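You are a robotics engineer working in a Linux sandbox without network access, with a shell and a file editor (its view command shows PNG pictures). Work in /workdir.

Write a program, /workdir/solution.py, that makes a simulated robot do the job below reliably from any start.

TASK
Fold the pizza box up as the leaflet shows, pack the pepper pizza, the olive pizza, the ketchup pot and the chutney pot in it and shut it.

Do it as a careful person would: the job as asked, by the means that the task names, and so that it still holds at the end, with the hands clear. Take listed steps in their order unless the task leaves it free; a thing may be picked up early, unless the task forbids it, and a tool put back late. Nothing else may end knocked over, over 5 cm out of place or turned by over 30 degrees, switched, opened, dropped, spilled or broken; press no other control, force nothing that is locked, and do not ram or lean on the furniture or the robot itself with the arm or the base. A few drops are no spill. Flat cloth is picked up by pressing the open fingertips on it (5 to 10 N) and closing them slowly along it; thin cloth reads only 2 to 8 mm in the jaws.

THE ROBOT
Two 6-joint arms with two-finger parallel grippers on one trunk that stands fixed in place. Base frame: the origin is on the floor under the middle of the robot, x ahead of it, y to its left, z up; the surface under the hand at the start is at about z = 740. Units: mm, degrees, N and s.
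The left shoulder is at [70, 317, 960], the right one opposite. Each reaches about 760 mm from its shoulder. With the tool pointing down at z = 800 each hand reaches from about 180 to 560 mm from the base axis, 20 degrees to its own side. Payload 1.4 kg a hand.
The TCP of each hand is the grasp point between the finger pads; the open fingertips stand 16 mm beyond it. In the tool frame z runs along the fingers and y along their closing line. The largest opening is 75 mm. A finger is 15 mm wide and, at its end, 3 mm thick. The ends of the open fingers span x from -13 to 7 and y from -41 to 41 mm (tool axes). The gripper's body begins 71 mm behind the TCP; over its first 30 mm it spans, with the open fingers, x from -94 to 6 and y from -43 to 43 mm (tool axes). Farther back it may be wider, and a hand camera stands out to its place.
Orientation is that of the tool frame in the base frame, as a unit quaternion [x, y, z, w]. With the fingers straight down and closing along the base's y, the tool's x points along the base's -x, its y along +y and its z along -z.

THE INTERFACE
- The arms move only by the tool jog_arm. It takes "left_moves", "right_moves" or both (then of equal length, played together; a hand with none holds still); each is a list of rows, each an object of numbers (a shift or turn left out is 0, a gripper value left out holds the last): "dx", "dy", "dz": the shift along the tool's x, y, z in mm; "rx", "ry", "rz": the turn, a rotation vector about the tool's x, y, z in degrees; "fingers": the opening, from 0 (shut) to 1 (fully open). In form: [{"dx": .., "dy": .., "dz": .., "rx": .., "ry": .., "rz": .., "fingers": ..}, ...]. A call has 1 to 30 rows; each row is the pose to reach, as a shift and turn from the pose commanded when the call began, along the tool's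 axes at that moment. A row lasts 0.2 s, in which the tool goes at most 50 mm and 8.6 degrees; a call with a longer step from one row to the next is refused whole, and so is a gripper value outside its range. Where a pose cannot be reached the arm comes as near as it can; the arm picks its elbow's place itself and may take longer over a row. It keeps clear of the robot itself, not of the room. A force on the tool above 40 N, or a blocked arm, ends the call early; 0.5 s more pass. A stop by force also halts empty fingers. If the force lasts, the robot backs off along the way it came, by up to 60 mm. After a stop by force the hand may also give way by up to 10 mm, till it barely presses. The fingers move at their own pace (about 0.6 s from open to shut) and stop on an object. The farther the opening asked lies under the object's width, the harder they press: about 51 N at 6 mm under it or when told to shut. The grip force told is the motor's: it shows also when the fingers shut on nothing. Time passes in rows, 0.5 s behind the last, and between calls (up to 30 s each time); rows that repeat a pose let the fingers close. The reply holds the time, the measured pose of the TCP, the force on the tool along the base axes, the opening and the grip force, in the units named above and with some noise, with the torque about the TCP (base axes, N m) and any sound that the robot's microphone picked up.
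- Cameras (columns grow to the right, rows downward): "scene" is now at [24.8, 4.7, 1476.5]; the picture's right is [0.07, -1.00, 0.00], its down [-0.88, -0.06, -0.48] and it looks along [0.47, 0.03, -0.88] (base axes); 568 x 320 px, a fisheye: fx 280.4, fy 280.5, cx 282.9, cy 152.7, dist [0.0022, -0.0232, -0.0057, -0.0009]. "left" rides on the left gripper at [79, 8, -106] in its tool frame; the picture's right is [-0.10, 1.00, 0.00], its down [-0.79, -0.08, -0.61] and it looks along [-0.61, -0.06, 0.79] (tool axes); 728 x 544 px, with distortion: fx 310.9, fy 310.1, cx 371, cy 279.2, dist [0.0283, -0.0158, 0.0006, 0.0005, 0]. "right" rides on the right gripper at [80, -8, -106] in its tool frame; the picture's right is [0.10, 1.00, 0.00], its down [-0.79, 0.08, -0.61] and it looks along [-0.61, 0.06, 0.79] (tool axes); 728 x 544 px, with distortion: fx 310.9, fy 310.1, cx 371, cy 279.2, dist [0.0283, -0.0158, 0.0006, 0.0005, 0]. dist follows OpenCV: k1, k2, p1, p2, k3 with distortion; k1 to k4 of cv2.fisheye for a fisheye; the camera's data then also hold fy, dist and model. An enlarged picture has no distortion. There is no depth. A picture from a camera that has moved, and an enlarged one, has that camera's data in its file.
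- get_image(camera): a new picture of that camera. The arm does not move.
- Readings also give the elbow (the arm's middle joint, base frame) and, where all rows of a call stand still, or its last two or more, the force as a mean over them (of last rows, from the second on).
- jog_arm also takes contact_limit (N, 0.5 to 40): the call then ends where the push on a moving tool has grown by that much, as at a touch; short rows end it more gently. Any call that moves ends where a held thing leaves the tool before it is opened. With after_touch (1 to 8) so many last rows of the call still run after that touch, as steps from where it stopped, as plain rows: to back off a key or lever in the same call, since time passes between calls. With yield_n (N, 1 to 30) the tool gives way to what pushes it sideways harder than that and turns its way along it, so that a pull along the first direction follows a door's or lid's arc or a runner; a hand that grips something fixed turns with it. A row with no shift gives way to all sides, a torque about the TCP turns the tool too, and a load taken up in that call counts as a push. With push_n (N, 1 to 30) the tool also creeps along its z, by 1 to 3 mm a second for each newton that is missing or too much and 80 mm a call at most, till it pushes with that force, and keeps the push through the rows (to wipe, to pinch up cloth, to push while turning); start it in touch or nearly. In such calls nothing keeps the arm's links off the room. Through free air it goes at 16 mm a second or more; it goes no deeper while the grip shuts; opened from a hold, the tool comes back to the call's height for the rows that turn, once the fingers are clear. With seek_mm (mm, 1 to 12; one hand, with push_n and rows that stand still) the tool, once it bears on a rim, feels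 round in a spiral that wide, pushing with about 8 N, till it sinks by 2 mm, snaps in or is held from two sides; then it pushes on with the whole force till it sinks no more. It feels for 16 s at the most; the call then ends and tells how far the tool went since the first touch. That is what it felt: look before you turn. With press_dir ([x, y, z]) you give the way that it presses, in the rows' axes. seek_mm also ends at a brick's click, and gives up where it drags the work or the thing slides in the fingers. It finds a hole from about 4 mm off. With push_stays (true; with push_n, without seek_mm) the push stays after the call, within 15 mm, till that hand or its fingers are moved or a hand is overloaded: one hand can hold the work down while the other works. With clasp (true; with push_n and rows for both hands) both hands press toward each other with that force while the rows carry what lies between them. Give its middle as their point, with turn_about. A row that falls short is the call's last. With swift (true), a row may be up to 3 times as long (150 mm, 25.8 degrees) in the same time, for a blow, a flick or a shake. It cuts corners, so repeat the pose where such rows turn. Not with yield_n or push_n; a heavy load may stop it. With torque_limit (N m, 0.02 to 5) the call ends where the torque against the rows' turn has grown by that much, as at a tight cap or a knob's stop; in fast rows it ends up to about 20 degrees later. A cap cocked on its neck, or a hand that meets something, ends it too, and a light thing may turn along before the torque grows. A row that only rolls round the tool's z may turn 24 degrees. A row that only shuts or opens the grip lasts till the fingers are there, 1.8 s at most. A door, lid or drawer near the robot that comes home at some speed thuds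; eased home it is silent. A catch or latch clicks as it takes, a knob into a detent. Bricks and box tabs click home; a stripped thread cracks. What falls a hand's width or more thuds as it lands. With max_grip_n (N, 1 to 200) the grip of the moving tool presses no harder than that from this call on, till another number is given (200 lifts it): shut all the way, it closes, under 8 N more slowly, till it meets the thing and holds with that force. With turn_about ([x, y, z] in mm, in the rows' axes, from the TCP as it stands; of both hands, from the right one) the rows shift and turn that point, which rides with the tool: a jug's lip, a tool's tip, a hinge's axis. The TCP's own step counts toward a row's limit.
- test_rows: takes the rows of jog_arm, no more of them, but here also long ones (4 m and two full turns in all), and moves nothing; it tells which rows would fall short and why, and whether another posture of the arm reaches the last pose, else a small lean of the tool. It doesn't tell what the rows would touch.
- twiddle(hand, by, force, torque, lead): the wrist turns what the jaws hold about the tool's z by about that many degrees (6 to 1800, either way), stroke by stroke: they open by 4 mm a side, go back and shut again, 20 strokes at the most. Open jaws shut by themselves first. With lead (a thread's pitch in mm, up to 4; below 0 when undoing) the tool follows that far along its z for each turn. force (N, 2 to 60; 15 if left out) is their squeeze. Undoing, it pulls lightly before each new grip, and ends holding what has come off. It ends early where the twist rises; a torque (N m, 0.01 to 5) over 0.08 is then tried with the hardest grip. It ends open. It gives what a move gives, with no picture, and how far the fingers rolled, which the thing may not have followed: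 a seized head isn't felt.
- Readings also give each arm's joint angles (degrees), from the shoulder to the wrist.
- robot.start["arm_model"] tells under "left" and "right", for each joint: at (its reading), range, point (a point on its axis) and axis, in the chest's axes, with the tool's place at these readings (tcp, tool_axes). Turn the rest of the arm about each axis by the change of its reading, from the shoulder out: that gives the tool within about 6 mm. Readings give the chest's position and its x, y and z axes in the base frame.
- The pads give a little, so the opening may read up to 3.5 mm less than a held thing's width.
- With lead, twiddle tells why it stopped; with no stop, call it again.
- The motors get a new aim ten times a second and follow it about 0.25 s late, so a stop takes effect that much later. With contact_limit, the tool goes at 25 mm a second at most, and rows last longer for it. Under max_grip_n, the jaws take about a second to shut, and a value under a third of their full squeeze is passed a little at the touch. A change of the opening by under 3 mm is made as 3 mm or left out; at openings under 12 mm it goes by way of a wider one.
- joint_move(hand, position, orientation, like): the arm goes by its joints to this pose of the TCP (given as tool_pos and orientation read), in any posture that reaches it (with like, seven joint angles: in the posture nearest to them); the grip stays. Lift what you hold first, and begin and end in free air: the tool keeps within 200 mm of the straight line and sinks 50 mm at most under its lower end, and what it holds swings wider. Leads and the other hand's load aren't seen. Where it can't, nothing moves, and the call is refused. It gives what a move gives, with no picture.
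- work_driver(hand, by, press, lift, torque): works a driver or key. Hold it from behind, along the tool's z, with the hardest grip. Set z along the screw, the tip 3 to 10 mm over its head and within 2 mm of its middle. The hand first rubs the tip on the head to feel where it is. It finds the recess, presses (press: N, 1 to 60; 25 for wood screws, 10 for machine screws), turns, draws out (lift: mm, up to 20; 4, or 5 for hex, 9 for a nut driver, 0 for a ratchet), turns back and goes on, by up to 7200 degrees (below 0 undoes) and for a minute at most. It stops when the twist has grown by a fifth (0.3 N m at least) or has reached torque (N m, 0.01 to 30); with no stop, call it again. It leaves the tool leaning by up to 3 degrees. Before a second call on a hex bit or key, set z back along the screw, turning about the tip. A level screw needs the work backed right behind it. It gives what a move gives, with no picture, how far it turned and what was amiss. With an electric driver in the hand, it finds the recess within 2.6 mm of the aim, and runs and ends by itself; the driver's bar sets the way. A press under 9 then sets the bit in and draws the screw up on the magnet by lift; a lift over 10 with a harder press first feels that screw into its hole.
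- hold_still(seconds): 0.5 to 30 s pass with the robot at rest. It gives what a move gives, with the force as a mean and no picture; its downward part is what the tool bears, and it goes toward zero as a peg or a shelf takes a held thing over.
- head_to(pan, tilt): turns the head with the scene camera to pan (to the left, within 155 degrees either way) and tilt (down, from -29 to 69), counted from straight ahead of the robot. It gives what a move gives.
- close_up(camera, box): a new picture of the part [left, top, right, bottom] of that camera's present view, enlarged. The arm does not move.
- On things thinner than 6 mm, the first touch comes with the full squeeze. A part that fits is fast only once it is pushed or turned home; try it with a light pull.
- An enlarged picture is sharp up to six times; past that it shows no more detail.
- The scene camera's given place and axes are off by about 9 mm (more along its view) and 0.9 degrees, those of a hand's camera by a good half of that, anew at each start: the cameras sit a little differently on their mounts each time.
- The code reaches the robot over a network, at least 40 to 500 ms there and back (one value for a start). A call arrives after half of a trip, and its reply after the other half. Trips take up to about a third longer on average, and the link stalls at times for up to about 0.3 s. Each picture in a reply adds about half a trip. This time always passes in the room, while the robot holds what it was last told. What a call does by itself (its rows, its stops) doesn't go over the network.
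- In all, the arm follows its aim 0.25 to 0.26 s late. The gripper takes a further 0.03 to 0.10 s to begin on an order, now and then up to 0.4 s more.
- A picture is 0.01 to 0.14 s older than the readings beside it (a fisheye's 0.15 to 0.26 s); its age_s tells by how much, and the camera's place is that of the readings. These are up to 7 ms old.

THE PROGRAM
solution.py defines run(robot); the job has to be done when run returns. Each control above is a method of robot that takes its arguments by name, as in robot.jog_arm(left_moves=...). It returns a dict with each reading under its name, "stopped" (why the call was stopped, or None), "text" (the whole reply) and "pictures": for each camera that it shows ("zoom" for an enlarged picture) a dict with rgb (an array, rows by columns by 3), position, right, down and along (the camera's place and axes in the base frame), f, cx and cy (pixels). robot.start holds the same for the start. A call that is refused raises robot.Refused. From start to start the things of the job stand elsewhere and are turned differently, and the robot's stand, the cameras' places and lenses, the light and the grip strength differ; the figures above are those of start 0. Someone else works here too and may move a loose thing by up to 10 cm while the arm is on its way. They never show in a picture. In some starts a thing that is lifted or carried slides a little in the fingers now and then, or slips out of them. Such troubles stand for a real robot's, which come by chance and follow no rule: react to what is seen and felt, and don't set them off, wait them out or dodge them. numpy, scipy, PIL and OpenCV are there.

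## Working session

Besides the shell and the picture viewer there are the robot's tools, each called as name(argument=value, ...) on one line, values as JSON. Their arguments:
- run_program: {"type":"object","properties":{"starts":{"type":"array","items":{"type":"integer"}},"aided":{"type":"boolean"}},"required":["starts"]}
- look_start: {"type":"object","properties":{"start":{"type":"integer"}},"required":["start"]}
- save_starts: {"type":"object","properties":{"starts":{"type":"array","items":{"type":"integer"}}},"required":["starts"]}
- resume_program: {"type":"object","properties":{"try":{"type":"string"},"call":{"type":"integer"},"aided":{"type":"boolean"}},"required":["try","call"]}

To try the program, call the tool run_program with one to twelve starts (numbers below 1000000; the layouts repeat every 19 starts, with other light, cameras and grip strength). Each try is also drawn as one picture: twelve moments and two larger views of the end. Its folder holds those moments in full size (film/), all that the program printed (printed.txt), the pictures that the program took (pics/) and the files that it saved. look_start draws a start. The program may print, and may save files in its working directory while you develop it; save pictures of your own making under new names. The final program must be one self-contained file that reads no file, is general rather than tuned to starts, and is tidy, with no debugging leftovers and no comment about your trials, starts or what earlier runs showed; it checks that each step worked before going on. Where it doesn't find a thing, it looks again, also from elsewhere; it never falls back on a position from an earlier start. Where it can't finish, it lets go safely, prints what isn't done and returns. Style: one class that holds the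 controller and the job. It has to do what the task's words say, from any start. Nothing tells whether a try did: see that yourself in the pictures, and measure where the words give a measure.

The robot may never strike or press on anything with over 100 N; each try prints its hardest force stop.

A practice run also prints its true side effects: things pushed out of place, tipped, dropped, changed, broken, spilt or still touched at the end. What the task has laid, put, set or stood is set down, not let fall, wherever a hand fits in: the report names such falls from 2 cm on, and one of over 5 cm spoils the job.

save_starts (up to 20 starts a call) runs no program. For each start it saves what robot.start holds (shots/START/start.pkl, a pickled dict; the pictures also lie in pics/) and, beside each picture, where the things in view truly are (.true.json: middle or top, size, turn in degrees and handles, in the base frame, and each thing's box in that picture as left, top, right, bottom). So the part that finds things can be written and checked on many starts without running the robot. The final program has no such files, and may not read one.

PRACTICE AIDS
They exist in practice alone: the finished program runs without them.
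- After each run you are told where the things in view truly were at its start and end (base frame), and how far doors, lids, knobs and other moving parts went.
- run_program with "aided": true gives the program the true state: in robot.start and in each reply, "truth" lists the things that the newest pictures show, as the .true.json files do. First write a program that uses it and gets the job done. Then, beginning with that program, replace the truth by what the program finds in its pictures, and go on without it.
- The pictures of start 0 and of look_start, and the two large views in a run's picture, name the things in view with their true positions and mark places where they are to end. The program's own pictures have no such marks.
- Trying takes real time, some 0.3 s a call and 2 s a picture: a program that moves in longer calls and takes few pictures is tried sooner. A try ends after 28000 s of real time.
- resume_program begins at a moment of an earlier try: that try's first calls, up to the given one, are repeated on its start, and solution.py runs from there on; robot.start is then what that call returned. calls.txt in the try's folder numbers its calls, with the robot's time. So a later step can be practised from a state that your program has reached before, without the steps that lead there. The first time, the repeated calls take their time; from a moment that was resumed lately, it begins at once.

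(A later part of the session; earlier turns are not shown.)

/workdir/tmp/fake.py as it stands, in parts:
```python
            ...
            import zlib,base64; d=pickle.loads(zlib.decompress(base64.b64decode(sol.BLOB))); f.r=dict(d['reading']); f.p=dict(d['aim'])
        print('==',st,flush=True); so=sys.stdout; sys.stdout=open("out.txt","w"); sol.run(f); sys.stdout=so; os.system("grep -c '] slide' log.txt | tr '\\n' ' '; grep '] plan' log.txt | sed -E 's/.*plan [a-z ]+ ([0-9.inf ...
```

run_program(starts=[2,5,7,9,10], aided=true)

```text
start 2: the program ran to its end; ended at 1275 s after 580 calls; force stops 1, the hardest at 40 N; side effects: none; picture: runs/071_start2/film.png
truly, at the start (base frame, mm): pizza box middle [480.0, -288.0, 741.0], turned 166.0 degrees; pepper pizza middle [434.0, 250.0, 755.0], turned 25.0 degrees; pizza box inside top [479.0, -290.0, 743.0], turned 166.0 degrees; olive pizza middle [473.0, 173.0, 755.0], turned 29.0 degrees; ketchup pot middle [487.0, 60.0, 760.0], turned 27.0 degrees; chutney pot middle [555.0, 94.0, 760.0], turned 27.0 degrees; pizza box right front ear middle [387.0, -138.0, 741.0], turned to -0.0 degrees (shut 90.0, open 0.0); pizza box right side middle [357.0, -257.0, 741.0], turned to 0.0 degrees (shut 90.0, open 0.0); pizza box right back ear middle [327.0, -375.0, 741.0], turned to 0.0 degrees (shut 90.0, open 0.0); pizza box front wall middle [510.0, -170.0, 741.0], turned to -0.0 degrees (shut 90.0, open 0.0); pizza box wall top middle [517.0, -143.0, 741.0], turned to -0.0 degrees (shut 90.0, open 0.0); pizza box inner wall middle [524.0, -116.0, 741.0], turned to 0.0 degrees (shut 90.0, open 0.0); blue t-shirt middle [563.0, 499.0, 772.0], its own corners (two of the hem, then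 the upper outer ends) [[484.0, 495.0, 741.0], [556.0, 503.0, 741.0], [612.0, 401.0, 741.0], [508.0, 576.0, 741.0]], the middle of its top edge [647.0, 477.0, 745.0], 20% lying open; pizza box back wall middle [450.0, -406.0, 741.0], turned to -0.0 degrees (shut 90.0, open 0.0); pizza box right lid wing middle [307.0, -494.0, 741.0], turned to 0.0 degrees (shut 90.0, open 0.0); pizza box left front ear middle [633.0, -200.0, 741.0], turned to -0.0 degrees (shut 90.0, open 0.0)
truly, at the end (base frame, mm): pizza box middle [374.0, -230.0, 741.0], turned -169.0 degrees; pepper pizza middle [435.0, 250.0, 755.0], turned 25.0 degrees; pizza box inside top [374.0, -232.0, 743.0], turned -169.0 degrees; olive pizza middle [475.0, 174.0, 755.0], turned 29.0 degrees; ketchup pot middle [490.0, 60.0, 760.0], turned 27.0 degrees; chutney pot middle [558.0, 95.0, 760.0], turned 27.0 degrees; pizza box right lid wing middle [307.0, -490.0, 742.0], turned to 0.0 degrees (shut 90.0, open 0.0); pizza box right back ear middle [291.0, -370.0, 766.0], turned to -12.5 degrees (shut 90.0, open 0.0); pizza box right side middle [273.0, -251.0, 767.0], turned to 86.3 degrees (shut 90.0, open 0.0); pizza box lid middle [421.0, -464.0, 742.0], turned to -0.0 degrees (shut 90.0, open 0.0); pizza box back wall middle [398.0, -350.0, 742.0], turned to 0.0 degrees (shut 90.0, open 0.0); pizza box lid flap middle [443.0, -574.0, 742.0], turned to 0.0 degrees (shut 90.0, open 0.0)
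truly, parts that move: pizza box right front ear turns from 90 (shut) to 0 (open) degrees: -0 at the start, -27.2 to 144.1 on the way, 85.5 at the end; pizza box right side turns from 90 (shut) to 0 (open) degrees: 0 at the start, 0 to 145.9 on the way, 86.3 at the end; pizza box right back ear turns from 90 (shut) to 0 (open) degrees: 0 at the start, -27.2 to 0.1 on the way, -12.5 at the end; pizza box front wall turns from 90 (shut) to 0 (open) degrees: -0 at the start, -0 to 0.8 on the way, 0.6 at the end; pizza box wall top turns from 90 (shut) to 0 (open) degrees: -0 at the start, -0 to 1 on the way, 1 at the end; pizza box inner wall turns from 90 (shut) to 0 (open) degrees: 0 at the start, 0 to 1.1 on the way, 1 at the end; pizza box back wall turns from 90 (shut) to 0 (open) degrees: -0 at the start, -1.2 to 0.5 on the way, 0 at the end; pizza box right lid wing turns from 90 (shut) to 0 (open) degrees: 0 at the start, 0 to 0 on the way, 0 at the end
fold the right side: the arm was stopped: right hand out of reach, approached as far as the arm can: row 1 (row 1: joint 4 at its end (1 is at the shoulder); short by 5.0 mm and 1.0 degrees)
fold the left side: the arm was stopped: stopped in row 6 (right hand): the force on the tool passed its limit at 40 N (the readings are from after the stop); the commanded pose is now the measured one
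lock the front wall: the front wall stays flat

start 5: the program ran to its end; ended at 650 s after 282 calls; force stops 0; side effects: none; picture: runs/071_start5/film.png
truly, at the start (base frame, mm): pizza box middle [396.0, -22.0, 741.0], turned 149.0 degrees; pepper pizza middle [697.0, 324.0, 755.0], turned -9.0 degrees; pizza box inside top [395.0, -23.0, 743.0], turned 149.0 degrees; olive pizza middle [687.0, 239.0, 755.0], turned -5.0 degrees; ketchup pot middle [636.0, 136.0, 760.0], turned -7.0 degrees; chutney pot middle [712.0, 127.0, 760.0], turned -7.0 degrees; pizza box right front ear middle [349.0, 148.0, 741.0], turned to -0.0 degrees (shut 90.0, open 0.0); pizza box right back ear middle [225.0, -62.0, 741.0], turned to 0.0 degrees (shut 90.0, open 0.0); pizza box right side middle [287.0, 43.0, 741.0], turned to 0.0 degrees (shut 90.0, open 0.0); pizza box back wall middle [334.0, -127.0, 741.0], turned to -0.0 degrees (shut 90.0, open 0.0); pizza box inner wall middle [486.0, 131.0, 741.0], turned to 0.0 degrees (shut 90.0, open 0.0); pizza box right lid wing middle [172.0, -171.0, 741.0], turned to 0.0 degrees (shut 90.0, open 0.0); pizza box wall top middle [472.0, 107.0, 741.0], turned to -0.0 degrees (shut 90.0, open 0.0); pizza box front wall middle [458.0, 83.0, 741.0], turned to -0.0 degrees (shut 90.0, open 0.0); pizza box lid middle [274.0, -227.0, 741.0], turned to 0.0 degrees (shut 90.0, open 0.0); pizza box left back ear middle [443.0, -191.0, 741.0], turned to 0.0 degrees (shut 90.0, open 0.0)
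truly, at the end (base frame, mm): pizza box middle [377.0, 96.0, 742.0], turned 156.0 degrees; pepper pizza middle [697.0, 324.0, 755.0], turned -9.0 degrees; pizza box inside top [377.0, 94.0, 743.0], turned 156.0 degrees; olive pizza middle [687.0, 239.0, 755.0], turned -5.0 degrees; ketchup pot middle [636.0, 136.0, 760.0], turned -7.0 degrees; chutney pot middle [712.0, 127.0, 760.0], turned -7.0 degrees; pizza box lid flap middle [233.0, -223.0, 741.0], turned to 0.0 degrees (shut 90.0, open 0.0)
truly, parts that move: pizza box right front ear turns from 90 (shut) to 0 (open) degrees: -0 at the start, -27.3 to 143.4 on the way, 85.2 at the end; pizza box right back ear turns from 90 (shut) to 0 (open) degrees: 0 at the start, -27.7 to 0.1 on the way, -11.6 at the end; pizza box right side turns from 90 (shut) to 0 (open) degrees: 0 at the start, 0 to 147.2 on the way, 87.5 at the end; pizza box back wall turns from 90 (shut) to 0 (open) degrees: -0 at the start, -0.1 to 0.2 on the way, 0 at the end; pizza box inner wall turns from 90 (shut) to 0 (open) degrees: 0 at the start, 0 to 0.1 on the way, 0.1 at the end; pizza box right lid wing turns from 90 (shut) to 0 (open) degrees: 0 at the start, 0 to 0 on the way, 0 at the end; pizza box wall top turns from 90 (shut) to 0 (open) degrees: -0 at the start, -0.1 to -0 on the way, -0.1 at the end; pizza box front wall turns from 90 (shut) to 0 (open) degrees: -0 at the start, -0 to 0.3 on the way, 0.3 at the end
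lock the front wall: the front wall stays flat

start 7: the program ran to its end; ended at 733 s after 408 calls; force stops 0; side effects: none; picture: runs/071_start7/film.png
truly, at the start (base frame, mm): pizza box middle [432.0, -180.0, 741.0], turned 141.0 degrees; pepper pizza middle [371.0, 109.0, 755.0], turned 155.0 degrees; pizza box inside top [431.0, -182.0, 743.0], turned 141.0 degrees; olive pizza middle [405.0, 188.0, 755.0], turned 159.0 degrees; ketchup pot middle [482.0, 272.0, 760.0], turned 157.0 degrees; chutney pot middle [412.0, 302.0, 760.0], turned 157.0 degrees; pizza box right side middle [333.0, -101.0, 741.0], turned to 0.0 degrees (shut 90.0, open 0.0); pizza box right back ear middle [258.0, -196.0, 741.0], turned to 0.0 degrees (shut 90.0, open 0.0); pizza box right front ear middle [410.0, -6.0, 741.0], turned to 0.0 degrees (shut 90.0, open 0.0); pizza box back wall middle [356.0, -275.0, 741.0], turned to -0.0 degrees (shut 90.0, open 0.0); pizza box front wall middle [508.0, -85.0, 741.0], turned to -0.0 degrees (shut 90.0, open 0.0); pizza box wall top middle [526.0, -63.0, 741.0], turned to -0.0 degrees (shut 90.0, open 0.0); pizza box right lid wing middle [190.0, -296.0, 741.0], turned to 0.0 degrees (shut 90.0, open 0.0); pizza box inner wall middle [544.0, -42.0, 741.0], turned to -0.0 degrees (shut 90.0, open 0.0); pizza box lid middle [283.0, -366.0, 741.0], turned to -0.0 degrees (shut 90.0, open 0.0); pizza box left side middle [531.0, -260.0, 741.0], turned to 0.0 degrees (shut 90.0, open 0.0)
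truly, at the end (base frame, mm): pizza box middle [458.0, -167.0, 742.0], turned 154.0 degrees; pepper pizza middle [372.0, 110.0, 755.0], turned 155.0 degrees; pizza box inside top [458.0, -168.0, 743.0], turned 154.0 degrees; olive pizza middle [406.0, 189.0, 755.0], turned 159.0 degrees; ketchup pot middle [483.0, 274.0, 760.0], turned 157.0 degrees; chutney pot middle [413.0, 303.0, 760.0], turned 157.0 degrees; pizza box lid flap middle [305.0, -481.0, 742.0], turned to 0.0 degrees (shut 90.0, open 0.0); pizza box right lid wing middle [248.0, -333.0, 742.0], turned to 0.2 degrees (shut 90.0, open 0.0); pizza box lid middle [354.0, -381.0, 741.0], turned to 0.0 degrees (shut 90.0, open 0.0); pizza box right back ear middle [308.0, -228.0, 766.0], turned to -12.1 degrees (shut 90.0, open 0.0); pizza box left lid wing middle [457.0, -435.0, 742.0], turned to 0.0 degrees (shut 90.0, open 0.0)
truly, parts that move: pizza box right side turns from 90 (shut) to 0 (open) degrees: 0 at the start, 0 to 148 on the way, 88.2 at the end; pizza box right back ear turns from 90 (shut) to 0 (open) degrees: 0 at the start, -28.2 to 0 on the way, -12.1 at the end; pizza box right front ear turns from 90 (shut) to 0 (open) degrees: 0 at the start, -27.8 to 142.7 on the way, 84.5 at the end; pizza box back wall turns from 90 (shut) to 0 (open) degrees: -0 at the start, -0.3 to 0.1 on the way, -0 at the end; pizza box front wall turns from 90 (shut) to 0 (open) degrees: -0 at the start, -0 to 31.9 on the way, 12 at the end; pizza box wall top turns from 90 (shut) to 0 (open) degrees: -0 at the start, -0 to 11 on the way, 1.3 at the end; pizza box right lid wing turns from 90 (shut) to 0 (open) degrees: 0 at the start, 0 to 0.3 on the way, 0.2 at the end; pizza box inner wall turns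 from 90 (shut) to 0 (open) degrees: -0 at the start, -0 to 9.7 on the way, 1.3 at the end
lock the front wall: the fingertip does not get under the inner wall

start 9: the program ran to its end; ended at 781 s after 417 calls; force stops 1, the hardest at 40 N; side effects: none; picture: runs/071_start9/film.png
truly, at the start (base frame, mm): pizza box middle [303.0, -124.0, 741.0], turned 148.0 degrees; pepper pizza middle [748.0, 65.0, 755.0], turned -127.0 degrees; pizza box inside top [302.0, -125.0, 743.0], turned 148.0 degrees; olive pizza middle [677.0, 113.0, 755.0], turned -123.0 degrees; ketchup pot middle [610.0, 206.0, 760.0], turned -125.0 degrees; chutney pot middle [567.0, 144.0, 760.0], turned -125.0 degrees; pizza box front wall middle [368.0, -21.0, 741.0], turned to -0.0 degrees (shut 90.0, open 0.0); pizza box wall top middle [383.0, 3.0, 741.0], turned to -0.0 degrees (shut 90.0, open 0.0); pizza box right side middle [196.0, -56.0, 741.0], turned to 0.0 degrees (shut 90.0, open 0.0); pizza box left side middle [410.0, -191.0, 741.0], turned to 0.0 degrees (shut 90.0, open 0.0); pizza box inner wall middle [398.0, 27.0, 741.0], turned to 0.0 degrees (shut 90.0, open 0.0); pizza box right front ear middle [261.0, 47.0, 741.0], turned to -0.0 degrees (shut 90.0, open 0.0); pizza box back wall middle [238.0, -227.0, 741.0], turned to -0.0 degrees (shut 90.0, open 0.0); pizza box left front ear middle [475.0, -87.0, 741.0], turned to -0.0 degrees (shut 90.0, open 0.0); pizza box left back ear middle [346.0, -294.0, 741.0], turned to 0.0 degrees (shut 90.0, open 0.0); box leaflet middle [468.0, -375.0, 873.0], turned -130.0 degrees
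truly, at the end (base frame, mm): pizza box middle [365.0, -63.0, 741.0], turned 146.0 degrees; pepper pizza middle [748.0, 65.0, 755.0], turned -127.0 degrees; pizza box inside top [364.0, -64.0, 743.0], turned 146.0 degrees; olive pizza middle [677.0, 113.0, 755.0], turned -123.0 degrees; ketchup pot middle [610.0, 206.0, 760.0], turned -125.0 degrees; chutney pot middle [567.0, 144.0, 760.0], turned -125.0 degrees; pizza box lid flap middle [169.0, -353.0, 741.0], turned to 0.0 degrees (shut 90.0, open 0.0); pizza box lid middle [232.0, -260.0, 742.0], turned to -0.0 degrees (shut 90.0, open 0.0); pizza box left lid wing middle [326.0, -328.0, 742.0], turned to 0.0 degrees (shut 90.0, open 0.0); pizza box right lid wing middle [133.0, -197.0, 742.0], turned to 0.0 degrees (shut 90.0, open 0.0); box leaflet middle [469.0, -377.0, 873.0], turned -130.0 degrees
truly, parts that move: pizza box front wall turns from 90 (shut) to 0 (open) degrees: -0 at the start, -0 to 0.3 on the way, 0.2 at the end; pizza box wall top turns from 90 (shut) to 0 (open) degrees: -0 at the start, -0.1 to 0.1 on the way, 0.1 at the end; pizza box right side turns from 90 (shut) to 0 (open) degrees: 0 at the start, 0 to 152.1 on the way, 87.1 at the end; pizza box left side turns from 90 (shut) to 0 (open) degrees: 0 at the start, 0 to 152.8 on the way, 89 at the end; pizza box inner wall turns from 90 (shut) to 0 (open) degrees: 0 at the start, 0 to 0.3 on the way, 0.3 at the end; pizza box right front ear turns from 90 (shut) to 0 (open) degrees: -0 at the start, -44.8 to 144.2 on the way, 85.4 at the end; pizza box back wall turns from 90 (shut) to 0 (open) degrees: -0 at the start, -0.2 to 0.4 on the way, 0 at the end; pizza box left front ear turns from 90 (shut) to 0 (open) degrees: -0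 at the start, -47.2 to 143.1 on the way, 84.7 at the end
fold the right side: the arm was stopped: stopped in row 5 (right hand): the force on the tool passed its limit at 40 N (the readings are from after the stop); the commanded pose is now the measured one
lock the front wall: the front wall stays flat

start 10: the program ran to its end; ended at 851 s after 408 calls; force stops 1, the hardest at 40 N; side effects: none; picture: runs/071_start10/film.png
truly, at the start (base frame, mm): pizza box middle [283.0, -199.0, 741.0], turned 177.0 degrees; pepper pizza middle [404.0, 98.0, 755.0], turned 107.0 degrees; pizza box inside top [283.0, -201.0, 743.0], turned 177.0 degrees; olive pizza middle [485.0, 126.0, 755.0], turned 111.0 degrees; ketchup pot middle [599.0, 125.0, 760.0], turned 109.0 degrees; chutney pot middle [575.0, 197.0, 760.0], turned 109.0 degrees; pizza box left side middle [409.0, -207.0, 741.0], turned to 0.0 degrees (shut 90.0, open 0.0); pizza box front wall middle [290.0, -78.0, 741.0], turned to -0.0 degrees (shut 90.0, open 0.0); pizza box left front ear middle [416.0, -85.0, 741.0], turned to -0.0 degrees (shut 90.0, open 0.0); serving tray middle [502.0, 132.0, 747.0], turned 109.0 degrees; pizza box back wall middle [276.0, -321.0, 741.0], turned to -0.0 degrees (shut 90.0, open 0.0); pizza box left back ear middle [402.0, -328.0, 741.0], turned to 0.0 degrees (shut 90.0, open 0.0); pizza box wall top middle [292.0, -50.0, 741.0], turned to -0.0 degrees (shut 90.0, open 0.0); pizza box inner wall middle [293.0, -22.0, 741.0], turned to 0.0 degrees (shut 90.0, open 0.0); pizza box lid middle [269.0, -437.0, 741.0], turned to 0.0 degrees (shut 90.0, open 0.0); pizza box left lid wing middle [385.0, -448.0, 741.0], turned to 0.0 degrees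 (shut 90.0, open 0.0)
truly, at the end (base frame, mm): pizza box middle [374.0, -251.0, 742.0], turned 151.0 degrees; pepper pizza middle [396.0, 126.0, 755.0], turned 101.0 degrees; pizza box inside top [373.0, -253.0, 743.0], turned 151.0 degrees; olive pizza middle [480.0, 145.0, 755.0], turned 105.0 degrees; ketchup pot middle [594.0, 132.0, 760.0], turned 103.0 degrees; chutney pot middle [577.0, 206.0, 760.0], turned 103.0 degrees; pizza box lid flap middle [205.0, -559.0, 742.0], turned to 0.0 degrees (shut 90.0, open 0.0); pizza box right lid wing middle [155.0, -407.0, 742.0], turned to 0.0 degrees (shut 90.0, open 0.0); pizza box lid middle [259.0, -460.0, 742.0], turned to -0.0 degrees (shut 90.0, open 0.0); pizza box right back ear middle [223.0, -307.0, 766.0], turned to -5.1 degrees (shut 90.0, open 0.0); pizza box left lid wing middle [360.0, -519.0, 742.0], turned to 0.0 degrees (shut 90.0, open 0.0); pizza box back wall middle [315.0, -358.0, 742.0], turned to 0.0 degrees (shut 90.0, open 0.0); blue t-shirt middle [413.0, 549.0, 772.0], its own corners (two of the hem, then the upper outer ends) [[334.0, 545.0, 741.0], [406.0, 553.0, 741.0], [462.0, 451.0, 741.0], [358.0, 626.0, 741.0]], the middle of its top edge [497.0, 527.0, 745.0], 20% lying open; pizza box left back ear middle [411.0, -409.0, 766.0], turned to -12.7 degrees (shut 90.0, open 0.0); pizza box right side middle [283.0, -202.0, 767.0], turned to 86.0 degrees (shut 90.0, open 0.0)
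truly, parts that move: pizza box left side turns from 90 (shut) to 0 (open) degrees: 0 at the start, 0 to 148.4 on the way, 87.6 at the end; pizza box front wall turns from 90 (shut) to 0 (open) degrees: -0 at the start, -0.1 to 0.6 on the way, 0.6 at the end; pizza box left front ear turns from 90 (shut) to 0 (open) degrees: -0 at the start, -29.2 to 131.2 on the way, 78 at the end; pizza box back wall turns from 90 (shut) to 0 (open) degrees: -0 at the start, -0.1 to 0.3 on the way, 0 at the end; pizza box left back ear turns from 90 (shut) to 0 (open) degrees: 0 at the start, -29.7 to 0 on the way, -12.7 at the end; pizza box wall top turns from 90 (shut) to 0 (open) degrees: -0 at the start, -0 to -0 on the way, -0 at the end; pizza box inner wall turns from 90 (shut) to 0 (open) degrees: 0 at the start, 0 to 0.1 on the way, 0.1 at the end; pizza box lid turns from 90 (shut) to 0 (open) degrees: 0 at the start, -0.1 to 0 on the way, -0 at the end
fold the left side: the arm was stopped: stopped in row 6 (right hand): the force on the tool passed its limit at 40 N (the readings are from after the stop); the commanded pose is now the measured one
lock the front wall: the front wall stays flat
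```

```bash
cd /workdir; for s in 2 5 7 9 10; do echo == $s; n=$(grep -n 'plan lock' runs/071_start$s/log.txt | head -1 | sed -E 's/.*\[([0-9]+) [0-9]+s\].*/\1/'); tmp/g 071_start$s $n 2000 'plan|hold|edge|up |lift|rest|KEY|UNS' 140 | head -12; done; tmp/g 071_start5 20 150 'squeeze|to 1[0-9][0-9]|dwell|rest' 150 | head -24
```

```text
== 2
543 plan lock the front wall 0.4 l{'x': 0, 'lean': 13, 'flip': 1} r{'spot': [-55.0, 25.0, 3.0]} box [378.5 -237 189.9]
553 hold r [-53.6 23 2.2] F [3.5 6.9 21.8] w 0.0 g 0.1 box[374 -231 -169]
564 edge l [0.1 -193 3.7] F [2.2 -16.1 0.7] w 75.0 g 0.4 box[374 -231 -169]
565 up 22 l [0.4 -143 59 ] F [-0.9 -0.7 -4.9] w 75.0 g 0.0 box[374 -231 -169]
566 lift 45 l [-1.1 -129.9 71.4] F [2.2 -6.7 2.8] w 75.0 g 0.1 box[374 -231 -169]
567 lift 76 l [0.2 -100.3 81 ] F [2.8 -7.9 1.9] w 75.0 g 0.1 box[374 -231 -169]
568 rest l [-2.6 -191.5 115.9] F [-1.9 0.4 -3.8] w 75.0 g 0.0 box[374 -230 -169]
== 5
249 plan lock the front wall 1.52 l{'x': -20, 'lean': 0, 'flip': -1} r{'spot': [55.0, 48.0, 3.0]} box [369.4 93.2 156.5]
259 hold r [55.8 49.3 3.4] F [-0 4.8 25.2] w 0.0 g 44.2 box[376 95 156]
266 edge l [-20.4 -195.8 2 ] F [2.4 -9.8 7.5] w 75.0 g 0.9 box[377 95 156]
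267 up 14 l [-19.5 -176.4 29 ] F [-3.5 -2.3 -0.8] w 74.9 g 0.1 box[377 95 156]
268 lift 45 l [-17.5 -135.2 57.6] F [-3.1 -1 -3.3] w 74.9 g 0.1 box[377 95 156]
269 lift 76 l [-18.5 -102.6 69 ] F [-9 -3.1 -1.9] w 74.9 g 0.1 box[377 95 156]
270 rest l [-25.6 -193.6 108.1] F [-2.9 -2.4 -2.4] w 74.9 g 0.0 box[377 96 156]
274 KEY jog_arm left hand out of reach row 5 (row 5: joint 4 at its end; short by 17.0 mm and 3.0 degrees)
== 7
360 plan lock the front wall 1.76 l{'x': 0, 'lean': -26, 'flip': -1} r{'spot': [55.0, 25.0, 3.0]} box [450.7 -172.9 154 ]
367 hold r [55.8 21.7 0.9] F [1.4 8 23.8] w 0.0 g 0.1 box[458 -168 154]
374 edge l [-0.3 -192 3.4] F [-4.4 -13.1 5.2] w 75.2 g 0.2 box[459 -167 154]
375 up 1 l [-0.8 -188.2 27 ] F [0 -12.8 -1.6] w 75.2 g 0.4 FW=3 WT=10 IW=9 box[458 -167 154]
383 edge l [5.3 -177.8 10.1] F [3.1 -6.2 2.2] w 75.2 g 0.4 FW=9 WT=6 IW=6 box[459 -167 154]
384 up 3 l [5.4 -163 43.5] F [4.4 -3.8 -1.6] w 75.2 g 0.2 FW=25 WT=11 IW=10 box[459 -167 154]
390 edge l [-0.5 -177.7 11 ] F [-3.1 -8.2 2 ] w 75.2 g 0.5 FW=14 WT=2 IW=2 box[459 -167 154]
391 up 2 l [-0.3 -162 47.2] F [-2.5 -3.3 -3.2] w 75.2 g 0.5 FW=29 WT=9 IW=7 box[459 -167 154]
396 edge l [5.1 -179.8 5.5] F [0.4 -6.5 3.1] w 75.2 g 0.3 FW=11 WT=1 IW=1 LS=86 box[459 -167 154]
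397 up 3 l [5.3 -160.3 50.5] F [-11.2 -3.7 -2.7] w 75.2 g 0.0 FW=32 WT=8 IW=7 box[459 -167 154]
== 9
388 plan lock the front wall 1.31 l{'x': 20, 'lean': -26, 'flip': -1} r{'spot': [-55.0, 48.0, 3.0]} box [373.3 -59.9 145.9]
395 hold r [-54.3 47.3 0.4] F [-0.1 3.7 22.5] w 0.0 g 10.7 box[365 -63 146]
402 edge l [19.9 -193.5 1.7] F [6.6 -10.1 3.8] w 74.2 g 5.2 box[365 -63 146]
403 up 33 l [35.5 -149.3 38.6] F [-4.6 -3.5 -3.6] w 73.4 g 0.0 box[365 -63 146]
404 lift 45 l [25 -136.2 59.3] F [-6.5 -3.1 -2.3] w 73.4 g 0.0 box[365 -63 146]
405 lift 76 l [22 -102.5 71.6] F [-7 -3 -1.9] w 73.4 g 0.1 box[365 -63 146]
406 rest l [14.2 -194.4 114.4] F [-0.7 -0.4 -3.9] w 73.4 g 0.0 box[365 -63 146]
== 10
378 plan lock the front wall 1.77 l{'x': 20, 'lean': -26, 'flip': -1} r{'spot': [-55.0, 25.0, 3.0]} box [375.3 -249.9 151.6]
386 hold r [-53 23.8 3.2] F [-0.4 7.6 24.8] w 0.0 g 0.0 box[373 -252 151]
393 edge l [20.3 -192.4 5.2] F [-1.2 -13.1 6.2] w 75.1 g 0.1 box[373 -252 151]
394 up 27 l [27.8 -156.1 37.5] F [-1.3 0.7 -3.6] w 75.1 g 0.0 box[373 -252 151]
395 lift 45 l [20.4 -135.8 60 ] F [1.8 -0.6 -3.2] w 75.1 g 0.0 box[373 -252 151]
396 lift 76 l [16.5 -101.1 77.7] F [10.9 -3.2 1.1] w 75.1 g 0.0 box[373 -252 151]
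397 rest l [14.8 -190.3 113.3] F [-0.5 -0.6 -4 ] w 75.1 g 0.0 box[374 -252 151]
44 squeeze20 a0 d19 h0 t-2 w69 r [-85.7 58.2 -1.4] F [1.8 2.8 28.5] w 66.6 g 16.3 box[398 -23 149]
50 rest r [-86.3 55.6 23.9] F [-1 0.6 -4.7] w 74.9 g 0.1 LS=22 box[392 -20 150]
60 squeeze12 a22 d23 h19 t-2 w69 r [-79.2 61.6 -0.6] F [1.8 2.7 24.4] w 67.9 g 9.2 box[392 -20 150]
66 to 113 t38 w32 r [-81.3 61 -1.4] F [-7.7 -1.2 23.5] w 45.0 g 12.2 box[381 -14 150]
68 rest r [-79.7 65.3 21.6] F [0.3 -0.5 -3.4] w 74.8 g 0.1 LS=37 box[377 -12 149]
79 squeeze12 a37 d29 h30 t-2 w69 r [-75.5 61 -0.3] F [-0 -0.1 24.4] w 63.1 g 5.7 LS=43 box[378 -13 149]
83 to 113 t35 w35 r [-71.9 60.7 -0.8] F [1.3 -0.9 22.8] w 33.5 g 0.1 LS=111 box[378 -13 149]
84 to 137 t44 w20 r [-73.2 59.3 0.3] F [2.6 -0.8 24.6] w 18.7 g 0.0 LS=134 box[378 -13 149]
85 to 146 t46 w17 r [-75.8 57.6 1 ] F [-0.7 -1.4 18.8] w 14.4 g 2.3 LBE=-5 LS=137 LFE=-5 box[378 -13 149]
86 dwell r [-76.1 57.9 1.1] F [0.1 -1 19.8] w 14.3 g 2.3 box[378 -13 149]
88 rest r [-77.8 57.3 25.4] F [-0.4 0 -4.3] w 74.5 g 0.0 LBE=-0 LS=82 LFE=-0 box[378 -13 149]
99 squeeze12 a82 d46 h22 t24 w69 r [-54 60.4 1 ] F [0.7 3.5 21.8] w 59.3 g 0.2 LS=92 box[379 -13 149]
100 to 103 t31 w56 r [-51.8 61.1 0.2] F [-2.8 -0.3 25.1] w 53.6 g 0.0 LS=103 box[379 -13 149]
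101 to 126 t36 w38 r [-52 60.3 0.3] F [-0.8 -0.2 25 ] w 38.1 g 0.1 LS=124 box[379 -13 149]
102 to 151 t44 w23 r [-56.6 59.4 1.7] F [-0.9 -0.4 18.9] w 23.5 g 6.8 LBE=-11 LS=142 LFE=-11 box[379 -13 149]
103 to 160 t47 w17 r [-60.3 58.1 4.2] F [-5.1 -1.8 18.2] w 16.6 g 7.2 LBE=-18 LS=144 LFE=-18 box[379 -13 149]
104 dwell r [-58.9 58.6 2.9] F [-2.1 -1 16.2] w 16.5 g 6.7 LBE=-29 LS=148 LFE=-29 box[378 -13 149]
106 rest r [-59.3 58 29.7] F [-1.3 -7 -3 ] w 75.0 g 0.0 LBE=-14 LS=88 LFE=-14 box[378 -13 149]
123 squeeze20 a0 d19 h0 t-2 w69 r [83.5 2.2 1.1] F [0.8 -0.7 25.4] w 72.2 g 16.8 box[377 -12 149]
128 rest r [84.7 2 27.1] F [-3.7 -6.7 -2.4] w 75.0 g 0.0 box[381 -15 149]
138 squeeze12 a20 d22 h17 t-2 w69 r [83.6 1.3 1.9] F [0.5 5.4 20.9] w 69.8 g 11.6 box[380 -14 149]
143 to 109 t38 w34 r [86.3 1.5 1.5] F [9.4 5.4 22.2] w 43.2 g 11.8 RS=64 box[392 -23 148]
145 rest r [87.5 -0.4 28.2] F [-2.6 -4.9 -3.1] w 75.0 g 0.0 RS=35 box[394 -24 148]
```

```bash
cd /workdir; for s in 2 9 10; do echo == $s; grep -B5 'STOPPED.*passed' runs/071_start$s/log.txt | sed -E 's/^\[([0-9]+) [0-9]+s\]/\1/; s/\[ +/[/g; s/ +/ /g' | cut -c1-150; done; tmp/g 071_start10 0 420 'plan|place|slide|slid|LOOKED|things|KEY' 150; tmp/g 071_start2 0 545 'plan|slide|LOOKED|squeeze|rest' 135 | head -70
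```

```text
== 2
173 to 17 t10 w65 r tip [-82.1 60.8 -0.3] F [-3. 1.9 23. ] lag [1.9 3.9 -0.8] w 65.5 g 15.9 LS=17 box[462. -257. 168.]
174 to 31 t20 w64 r tip [-82.6 61.8 -0.5] F [-2.8 0.7 18.4] lag [7.1 3.1 -1.8] w 57.2 g 0.0 LS=2 box[460. -257. 168.]
175 rest r tip [-84. 62.3 25.9] F [-0.3 0.2 -4.6] lag [0.8 -0.5 -0. ] w 75.0 g 0.0 box[455. -256. 168.]
187 squeeze20 a2 d19 h1 t-2 w69 r tip [-83.2 60.1 1. ] F [-4. -0.1 24.2] lag [-3.3 5.1 0.4] w 68.2 g 16.2 box[455. -256. 168.]
188 to 19 t10 w67 r tip [-81.9 60.1 1.5] F [-3.5 0.2 19.7] lag [2.3 4.5 -0.7] w 67.2 g 15.5 LS=19 box[455. -256. 168.]
189 STOPPED stopped in row 6 (right hand): the force on the tool passed its limit at 40 N (the readings are from after the stop); the commanded pose i
== 9
212 rest r tip [88. -57. 28.6] F [-1.1 -1.7 -3.2] lag [-0.1 0.4 0.5] w 74.9 g 0.1 box[336. -111. 134.]
219 squeeze15 a13 d20 h11 t-2 w69 r tip [82.7 -58.8 0.8] F [1. -1.9 25.7] lag [-4.7 -2.8 -0.6] w 71.3 g 10.9 box[335. -110. 134.]
220 to 27 t7 w70 r tip [80.8 -59.4 1.1] F [1.8 4.3 23.2] lag [-4.1 -1.9 -1.9] w 69.8 g 14.0 RS=26 box[335. -110. 134.]
221 to 42 t18 w67 r tip [82.1 -59.7 1.4] F [3.6 1.8 21.7] lag [-4.1 2.1 -3. ] w 63.7 g 8.5 RS=41 box[335. -110. 134.]
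222 to 59 t30 w63 r tip [83.8 -59.9 1.5] F [5.1 2.3 21.4] lag [-5.1 6.2 -4.4] w 57.6 g 3.5 RS=56 box[336. -111. 134.]
223 STOPPED stopped in row 5 (right hand): the force on the tool passed its limit at 40 N (the readings are from after the stop); the commanded pose i
== 10
36 SAVED ready call 36
36 plan fold the left side 0.0 r{'lean': 0, 'flip': 1} box [284.8 -196.8 177.6] cpu 8
46 squeeze20 a0 d19 h0 t-2 w69 r tip [-81.4 -1.4 1.5] F [-2.8 -0.4 24.3] lag [-5.9 -2.4 0. ] w 68.1 g 16.3 box[283. -199. 177.]
47 to 17 t10 w67 r tip [-80.6 -1.3 1.8] F [-2.5 0.8 18.2] lag [-1.1 -2.4 1.7] w 67.0 g 15.9 LS=17 box[283. -199. 177.]
48 to 31 t20 w66 r tip [-76.7 1. 0.8] F [-4. 1.1 19.6] lag [3.1 -3.9 2.7] w 65.1 g 7.7 LS=30 box[283. -199. 177.]
49 STOPPED stopped in row 6 (right hand): the force on the tool passed its limit at 40 N (the readings are from after the stop); the commanded pose is
36 things pepp[-1 -0.4 0.4] oliv[-0.5 0.2 -0.3] ketc[1 0.8 70.4] chut[-0.2 1.2 70.4]
36 plan fold the left side 0.0 r{'lean': 0, 'flip': 1} box [284.8 -196.8 177.6]
55 LOOKED fold the left side LS=17 box[280 -199 177]
55 plan fold the left side 0.0 r{'lean': 0, 'flip': 1} box [281.8 -196.8 177.6]
91 LOOKED fold the left side LS=36 box[241 -202 -180]
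91 place fold the right side inf 2.02 [362.9 -220.2 158.1] box [242.8 -200.2 180.6]
91 slide fold the right side 1.0 8 r{'spot': [-40.0, -40.0, 3.0]} box [242.8 -200.2 180.6]
98 slid r [-26.7 -40.7 3.3] F [8.7 -1.9 18.1] w 74.0 g 0.0 box[333 -223 164]
101 place fold the right side inf 1.38 [361.1 -223.2 156.1] box [341.1 -223.2 163.6]
101 slide fold the right side 1.0 8 r{'spot': [-40.0, -40.0, 3.0]} box [341.1 -223.2 163.6]
107 slid r [-22.7 -38.1 3.3] F [2.1 -2.2 13.1] w 74.4 g 0.1 box[342 -227 162]
110 place fold the right side 3.91 1.34 [349.1 -224.1 155.1] box [349.1 -224.1 162.6]
110 slide fold the right side 1.0 8 r{'spot': [-40.0, -40.0, 3.0]} box [349.1 -224.1 162.6]
119 slid r [-36.2 -37.6 2.4] F [2.1 -0.3 9.2] w 74.7 g 0.0 box[347 -227 162]
122 plan fold the right side 3.91 r{'lean': 0, 'flip': -1} box [349.1 -224.1 162.6]
256 LOOKED fold the right side LS=36 RBE=-5 RFE=-5 RS=86 box[356 -233 160]
256 plan fold the left side 0.0 r{'lean': 0, 'flip': 1} box [358.1 -230 160.6]
296 LOOKED fold the left side LS=88 LFE=-12 LBE=-13 RBE=-5 RFE=-5 RS=86 box[349 -230 160]
296 place turn in the left front ear 5.33 3.95 [311.1 -167.1 190.6] box [351.1 -227.1 160.6]
296 slide turn in the left front ear 0.0 8 r{'spot': [-102.4, -55.0, 30.9], 'side': 'left'} box [351.1 -227.1 160.6]
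304 slid r [-102.4 -54.8 31.2] F [-6 -1 2] w 2.2 g 28.6 box[312 -170 -171]
308 plan turn in the left front ear 0.84 l{'flip': 1, 'lean': 0, 'most': 132, 'askew': 0} r{'spot': [0.0, 60.0, 3.0]} box [313.5 -167.5 189.6]
335 LOOKED turn in the left front ear LS=88 LFE=78 LBE=-13 RBE=-5 RFE=-5 RS=85 box[312 -170 -171]
335 place turn in the right front ear inf 2.8 [373.5 -247.5 152.1] box [313.5 -167.5 189.6]
335 slide turn in the right front ear 0.0 8 r{'spot': [-102.7, -55.0, 30.9], 'side': 'left'} box [313.5 -167.5 189.6]
345 slid r [-102.9 -55.2 31.4] F [3.1 1.6 1.7] w 2.2 g 28.9 box[373 -253 151]
349 plan turn in the right front ear 0.84 l{'flip': -1, 'lean': -12, 'most': 145, 'askew': 24} r{'spot': [-55.0, 60.0, 3.0]} box [375.3 -249.9 151.6]
378 LOOKED turn in the right front ear LS=88 LFE=78 LBE=-13 RBE=-5 RFE=85 RS=86 box[373 -253 151]
378 place lock the front wall 1.77 1.77 [375.3 -249.9 151.6] box [375.3 -249.9 151.6]
378 plan lock the front wall 1.77 l{'x': 20, 'lean': -26, 'flip': -1} r{'spot': [-55.0, 25.0, 3.0]} box [375.3 -249.9 151.6]
408 LOOKED lock the front wall LS=88 LFE=78 LBE=-13 RBE=-5 RFE=85 RS=86 box[374 -251 151]
37 slide fold the right side 1.0 8 r{'spot': [-40.0, -40.0, 3.0]} box [483.4 -296.1 164.9]
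46 slide fold the right side 1.0 8 r{'spot': [-40.0, -40.0, 3.0]} box [462.1 -259.6 166.9]
55 slide fold the right side 1.0 8 r{'spot': [-40.0, -40.0, 3.0]} box [461.1 -259.6 166.9]
64 plan fold the right side 3.1 r{'lean': 13, 'flip': 1} box [456.2 -253.5 167.9]
74 squeeze20 a0 d19 h0 t-2 w69 r [95.6 -22.7 -2.5] F [-1.4 -3.2 22 ] w 64.0 g 15.2 box[449 -246 169]
79 rest r [100.1 -23.5 23.9] F [-5.9 -1.9 -3.8] w 75.0 g 0.2 box[451 -247 169]
90 squeeze13 a18 d21 h16 t-2 w69 r [96.4 -23.4 -3.9] F [0.5 -1.1 24.9] w 64.5 g 1.8 RS=16 box[448 -246 169]
96 rest r [97.1 -22.1 27.7] F [-2.1 -1 -4 ] w 74.8 g 0.0 box[454 -250 168]
107 squeeze12 a30 d25 h25 t-2 w69 r [89.8 -22.7 -3.4] F [0.7 0.5 19.7] w 65.5 g 9.2 RS=26 box[452 -251 168]
116 rest r [95.1 -20.3 26.3] F [-1.6 0 -4.1] w 75.0 g 0.0 RS=40 box[458 -255 168]
128 squeeze12 a40 d30 h31 t-2 w69 r [80.2 -25.1 -1.2] F [0.6 -0.7 21.6] w 61.2 g 2.6 RS=46 box[457 -255 168]
147 LOOKED fold the right side RS=79 box[463 -257 168]
147 plan fold the left side 0.0 r{'lean': 0, 'flip': -1} box [467 -264.7 166.9]
159 squeeze20 a0 d19 h0 t-2 w69 r [-88.4 63.2 1 ] F [-2.6 0 23.8] w 64.5 g 21.7 box[464 -257 168]
161 rest r [-94.5 62.4 29 ] F [-5.2 -0.4 -2.6] w 74.5 g 0.0 box[461 -257 168]
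172 squeeze20 a0 d19 h0 t-2 w69 r [-83.7 61.6 -0.5] F [-3.4 -0.3 26.2] w 66.2 g 16.3 box[462 -257 168]
175 rest r [-84 62.3 25.9] F [-0.3 0.2 -4.6] w 75.0 g 0.0 box[455 -256 168]
187 squeeze20 a2 d19 h1 t-2 w69 r [-83.2 60.1 1 ] F [-4 -0.1 24.2] w 68.2 g 16.2 box[455 -256 168]
195 LOOKED fold the left side RS=79 LS=9 box[451 -256 168]
195 plan fold the left side 0.0 r{'lean': 0, 'flip': -1} box [455 -263.5 166.9]
205 squeeze17 a9 d19 h8 t-2 w69 r [-84.6 60.9 1.4] F [-3.5 0.8 21.9] w 68.2 g 16.2 box[453 -256 168]
208 rest r [-84.6 60.7 28.6] F [1.2 -0.2 -2.7] w 75.0 g 0.2 LS=14 box[441 -254 167]
216 squeeze15 a14 d20 h12 t-2 w69 r [-79.3 60.2 0.8] F [-3.7 -0.1 23.4] w 71.2 g 12.8 box[442 -254 167]
222 rest r [-75.4 60.6 25.5] F [-0.7 0.7 -4.7] w 75.0 g 0.1 LS=26 box[426 -252 167]
228 squeeze12 a26 d24 h22 t-2 w69 r [-73.5 60.5 0.6] F [-2.7 2 24.3] w 69.8 g 15.2 LS=21 box[424 -250 166]
237 rest r [-65.1 63.8 25.6] F [0.6 -0.6 -4.9] w 74.8 g 0.1 LS=32 box[391 -245 166]
242 LOOKED fold the left side RS=78 LS=32 box[391 -245 166]
242 plan fold the left side 0.0 r{'lean': 0, 'flip': 1} box [395.3 -251.4 164.9]
250 squeeze12 a32 d27 h27 t-2 w69 r [-76.4 58.2 1.5] F [-2.6 -0.3 22.2] w 63.2 g 4.8 LS=41 box[392 -245 166]
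259 rest r [-74.1 54.8 27.6] F [-2.8 -1.7 -5.6] w 74.8 g 0.0 LFE=-0 LS=82 LBE=-0 box[386 -242 166]
270 squeeze12 a82 d46 h22 t24 w69 r [-53 59 1.5] F [1.3 1 19.8] w 59.5 g 0.0 LS=94 box[386 -242 166]
277 rest r [-58 56.3 30.8] F [0.3 0.5 -5.3] w 75.0 g 0.1 LFE=-12 LS=88 LBE=-12 box[378 -238 167]
287 squeeze12 a88 d49 h19 t27 w69 r [-46.7 60.8 -0.2] F [0.3 -1.3 23.2] w 61.2 g 0.0 LS=98 box[379 -238 167]
294 rest r [-64.3 57.4 25.2] F [0.1 0.2 -4.2] w 74.8 g 0.1 LFE=-11 LS=88 LBE=-11 box[378 -237 167]
299 LOOKED fold the left side RS=78 LFE=-11 LS=88 LBE=-11 box[378 -237 167]
299 slide fold the right side 0.0 8 r{'spot': [107.7, -55.0, 30.3], 'side': 'right'} box [382.4 -243.1 165.9]
313 plan fold the right side 0.38 r{'lean': -13, 'flip': -1} box [397.8 -222.4 165.9]
326 squeeze12 a80 d44 h23 t23 w69 r [54.8 -60.4 4 ] F [-0.7 -0.9 19.3] w 60.0 g 0.1 RS=90 box[393 -216 167]
335 rest r [60.7 -58.6 25.2] F [-5.1 -3 -3.4] w 75.0 g 0.1 RFE=-6 RS=86 RBE=-6 box[395 -218 167]
344 squeeze12 a86 d48 h20 t26 w69 r [49.1 -59.3 3.8] F [-1.2 -3.1 21.5] w 59.8 g 0.2 RS=98 box[395 -218 167]
351 rest r [68.1 -55.5 29.3] F [-0.6 -0.6 -3.8] w 75.0 g 0.1 RFE=-8 RS=86 RBE=-8 box[395 -218 167]
358 squeeze12 a86 d48 h20 t26 w69 r [50.8 -59 3.8] F [3.6 1.2 21.8] w 59.0 g 0.0 RS=97 box[395 -218 167]
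364 rest r [57.2 -57.2 25.2] F [-0.4 -0 -3.7] w 75.0 g 0.1 RFE=-12 RS=87 RBE=-12 box[395 -219 167]
374 squeeze12 a87 d49 h20 t26 w69 r [52.7 -56.9 4.1] F [2.9 1.5 19.9] w 60.2 g 0.0 RS=94 box[395 -219 167]
381 rest r [74.8 -53.8 29 ] F [-2.6 -0.8 -2.7] w 75.0 g 0.0 RFE=-12 RS=87 RBE=-12 box[395 -219 167]
387 squeeze12 a87 d49 h20 t26 w69 r [54.2 -59.5 3.8] F [-3.2 -2.9 21.7] w 62.0 g 0.0 RS=91 box[395 -219 167]
395 rest r [73.9 -54.5 23.4] F [0.6 -0.8 -3.8] w 74.5 g 0.0 RFE=-13 RS=87 RBE=-13 box[395 -219 167]
402 squeeze12 a87 d49 h20 t26 w69 r [55.7 -57.8 4.1] F [3 0.8 20.1] w 59.2 g 0.2 RS=93 box[394 -219 167]
410 rest r [66.8 -53.6 25.3] F [-0.9 -0.8 -3.7] w 74.8 g 0.0 RS=87 box[409 -226 164]
416 squeeze12 a87 d49 h20 t26 w69 r [56.3 -56.7 4 ] F [2.6 0.5 21.6] w 59.8 g 0.0 RS=92 box[408 -226 164]
425 rest r [77.7 -50.7 28.6] F [0.1 0.9 -4.3] w 75.0 g 0.1 RS=87 box[410 -227 163]
432 squeeze12 a87 d49 h20 t26 w69 r [55.7 -57.3 3.7] F [-0.4 -0.3 23.4] w 59.2 g 0.0 RS=94 box[410 -227 163]
439 rest r [78.9 -51.8 28.3] F [-2 -1 -4.1] w 74.5 g 0.0 RFE=-13 RS=87 RBE=-13 box[410 -227 163]
444 LOOKED fold the right side RFE=-13 RS=87 RBE=-13 LFE=-11 LS=88 LBE=-11 box[410 -227 163]
444 slide turn in the left front ear 0.0 8 r{'spot': [103.1, 55.0, 30.9], 'side': 'right'} box [414.6 -233.7 161.9]
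458 plan turn in the left front ear 1.32 l{'flip': 1, 'lean': 0, 'most': 132, 'askew': 0} r{'spot': [55.0, 60.0, 3.0]} box [396.5 -136.
482 rest l [-63.5 -97.3 83.4] F [-0.5 1.6 -3.3] w 30.5 g 0.1 LFE=78 box[390 -130 -153]
487 LOOKED turn in the left front ear RFE=-13 RS=86 RBE=-13 LFE=78 LS=87 LBE=-11 box[390 -130 -153]
487 slide turn in the right front ear 0.0 8 r{'spot': [103.4, 0.0, 30.8], 'side': 'right'} box [396.5 -136.4 205.9]
503 plan turn in the right front ear 0.59 l{'flip': -1, 'lean': -12, 'most': 145, 'askew': 24} r{'spot': [-55.0, 60.0, 3.0]} box [437.9
523 rest l [54.3 -92.4 86 ] F [-6.1 2 -1.9] w 30.5 g 0.2 RFE=86 box[433 -210 154]
528 LOOKED turn in the right front ear RFE=86 RS=87 RBE=-12 LFE=78 LS=87 LBE=-11 box[433 -210 154]
528 slide lock the front wall 0.0 8 r{'spot': [103.1, 55.0, 30.9], 'side': 'right'} box [437.9 -217.2 152.9]
543 plan lock the front wall 0.4 l{'x': 0, 'lean': 13, 'flip': 1} r{'spot': [-55.0, 25.0, 3.0]} box [378.5 -237 189.9]
```

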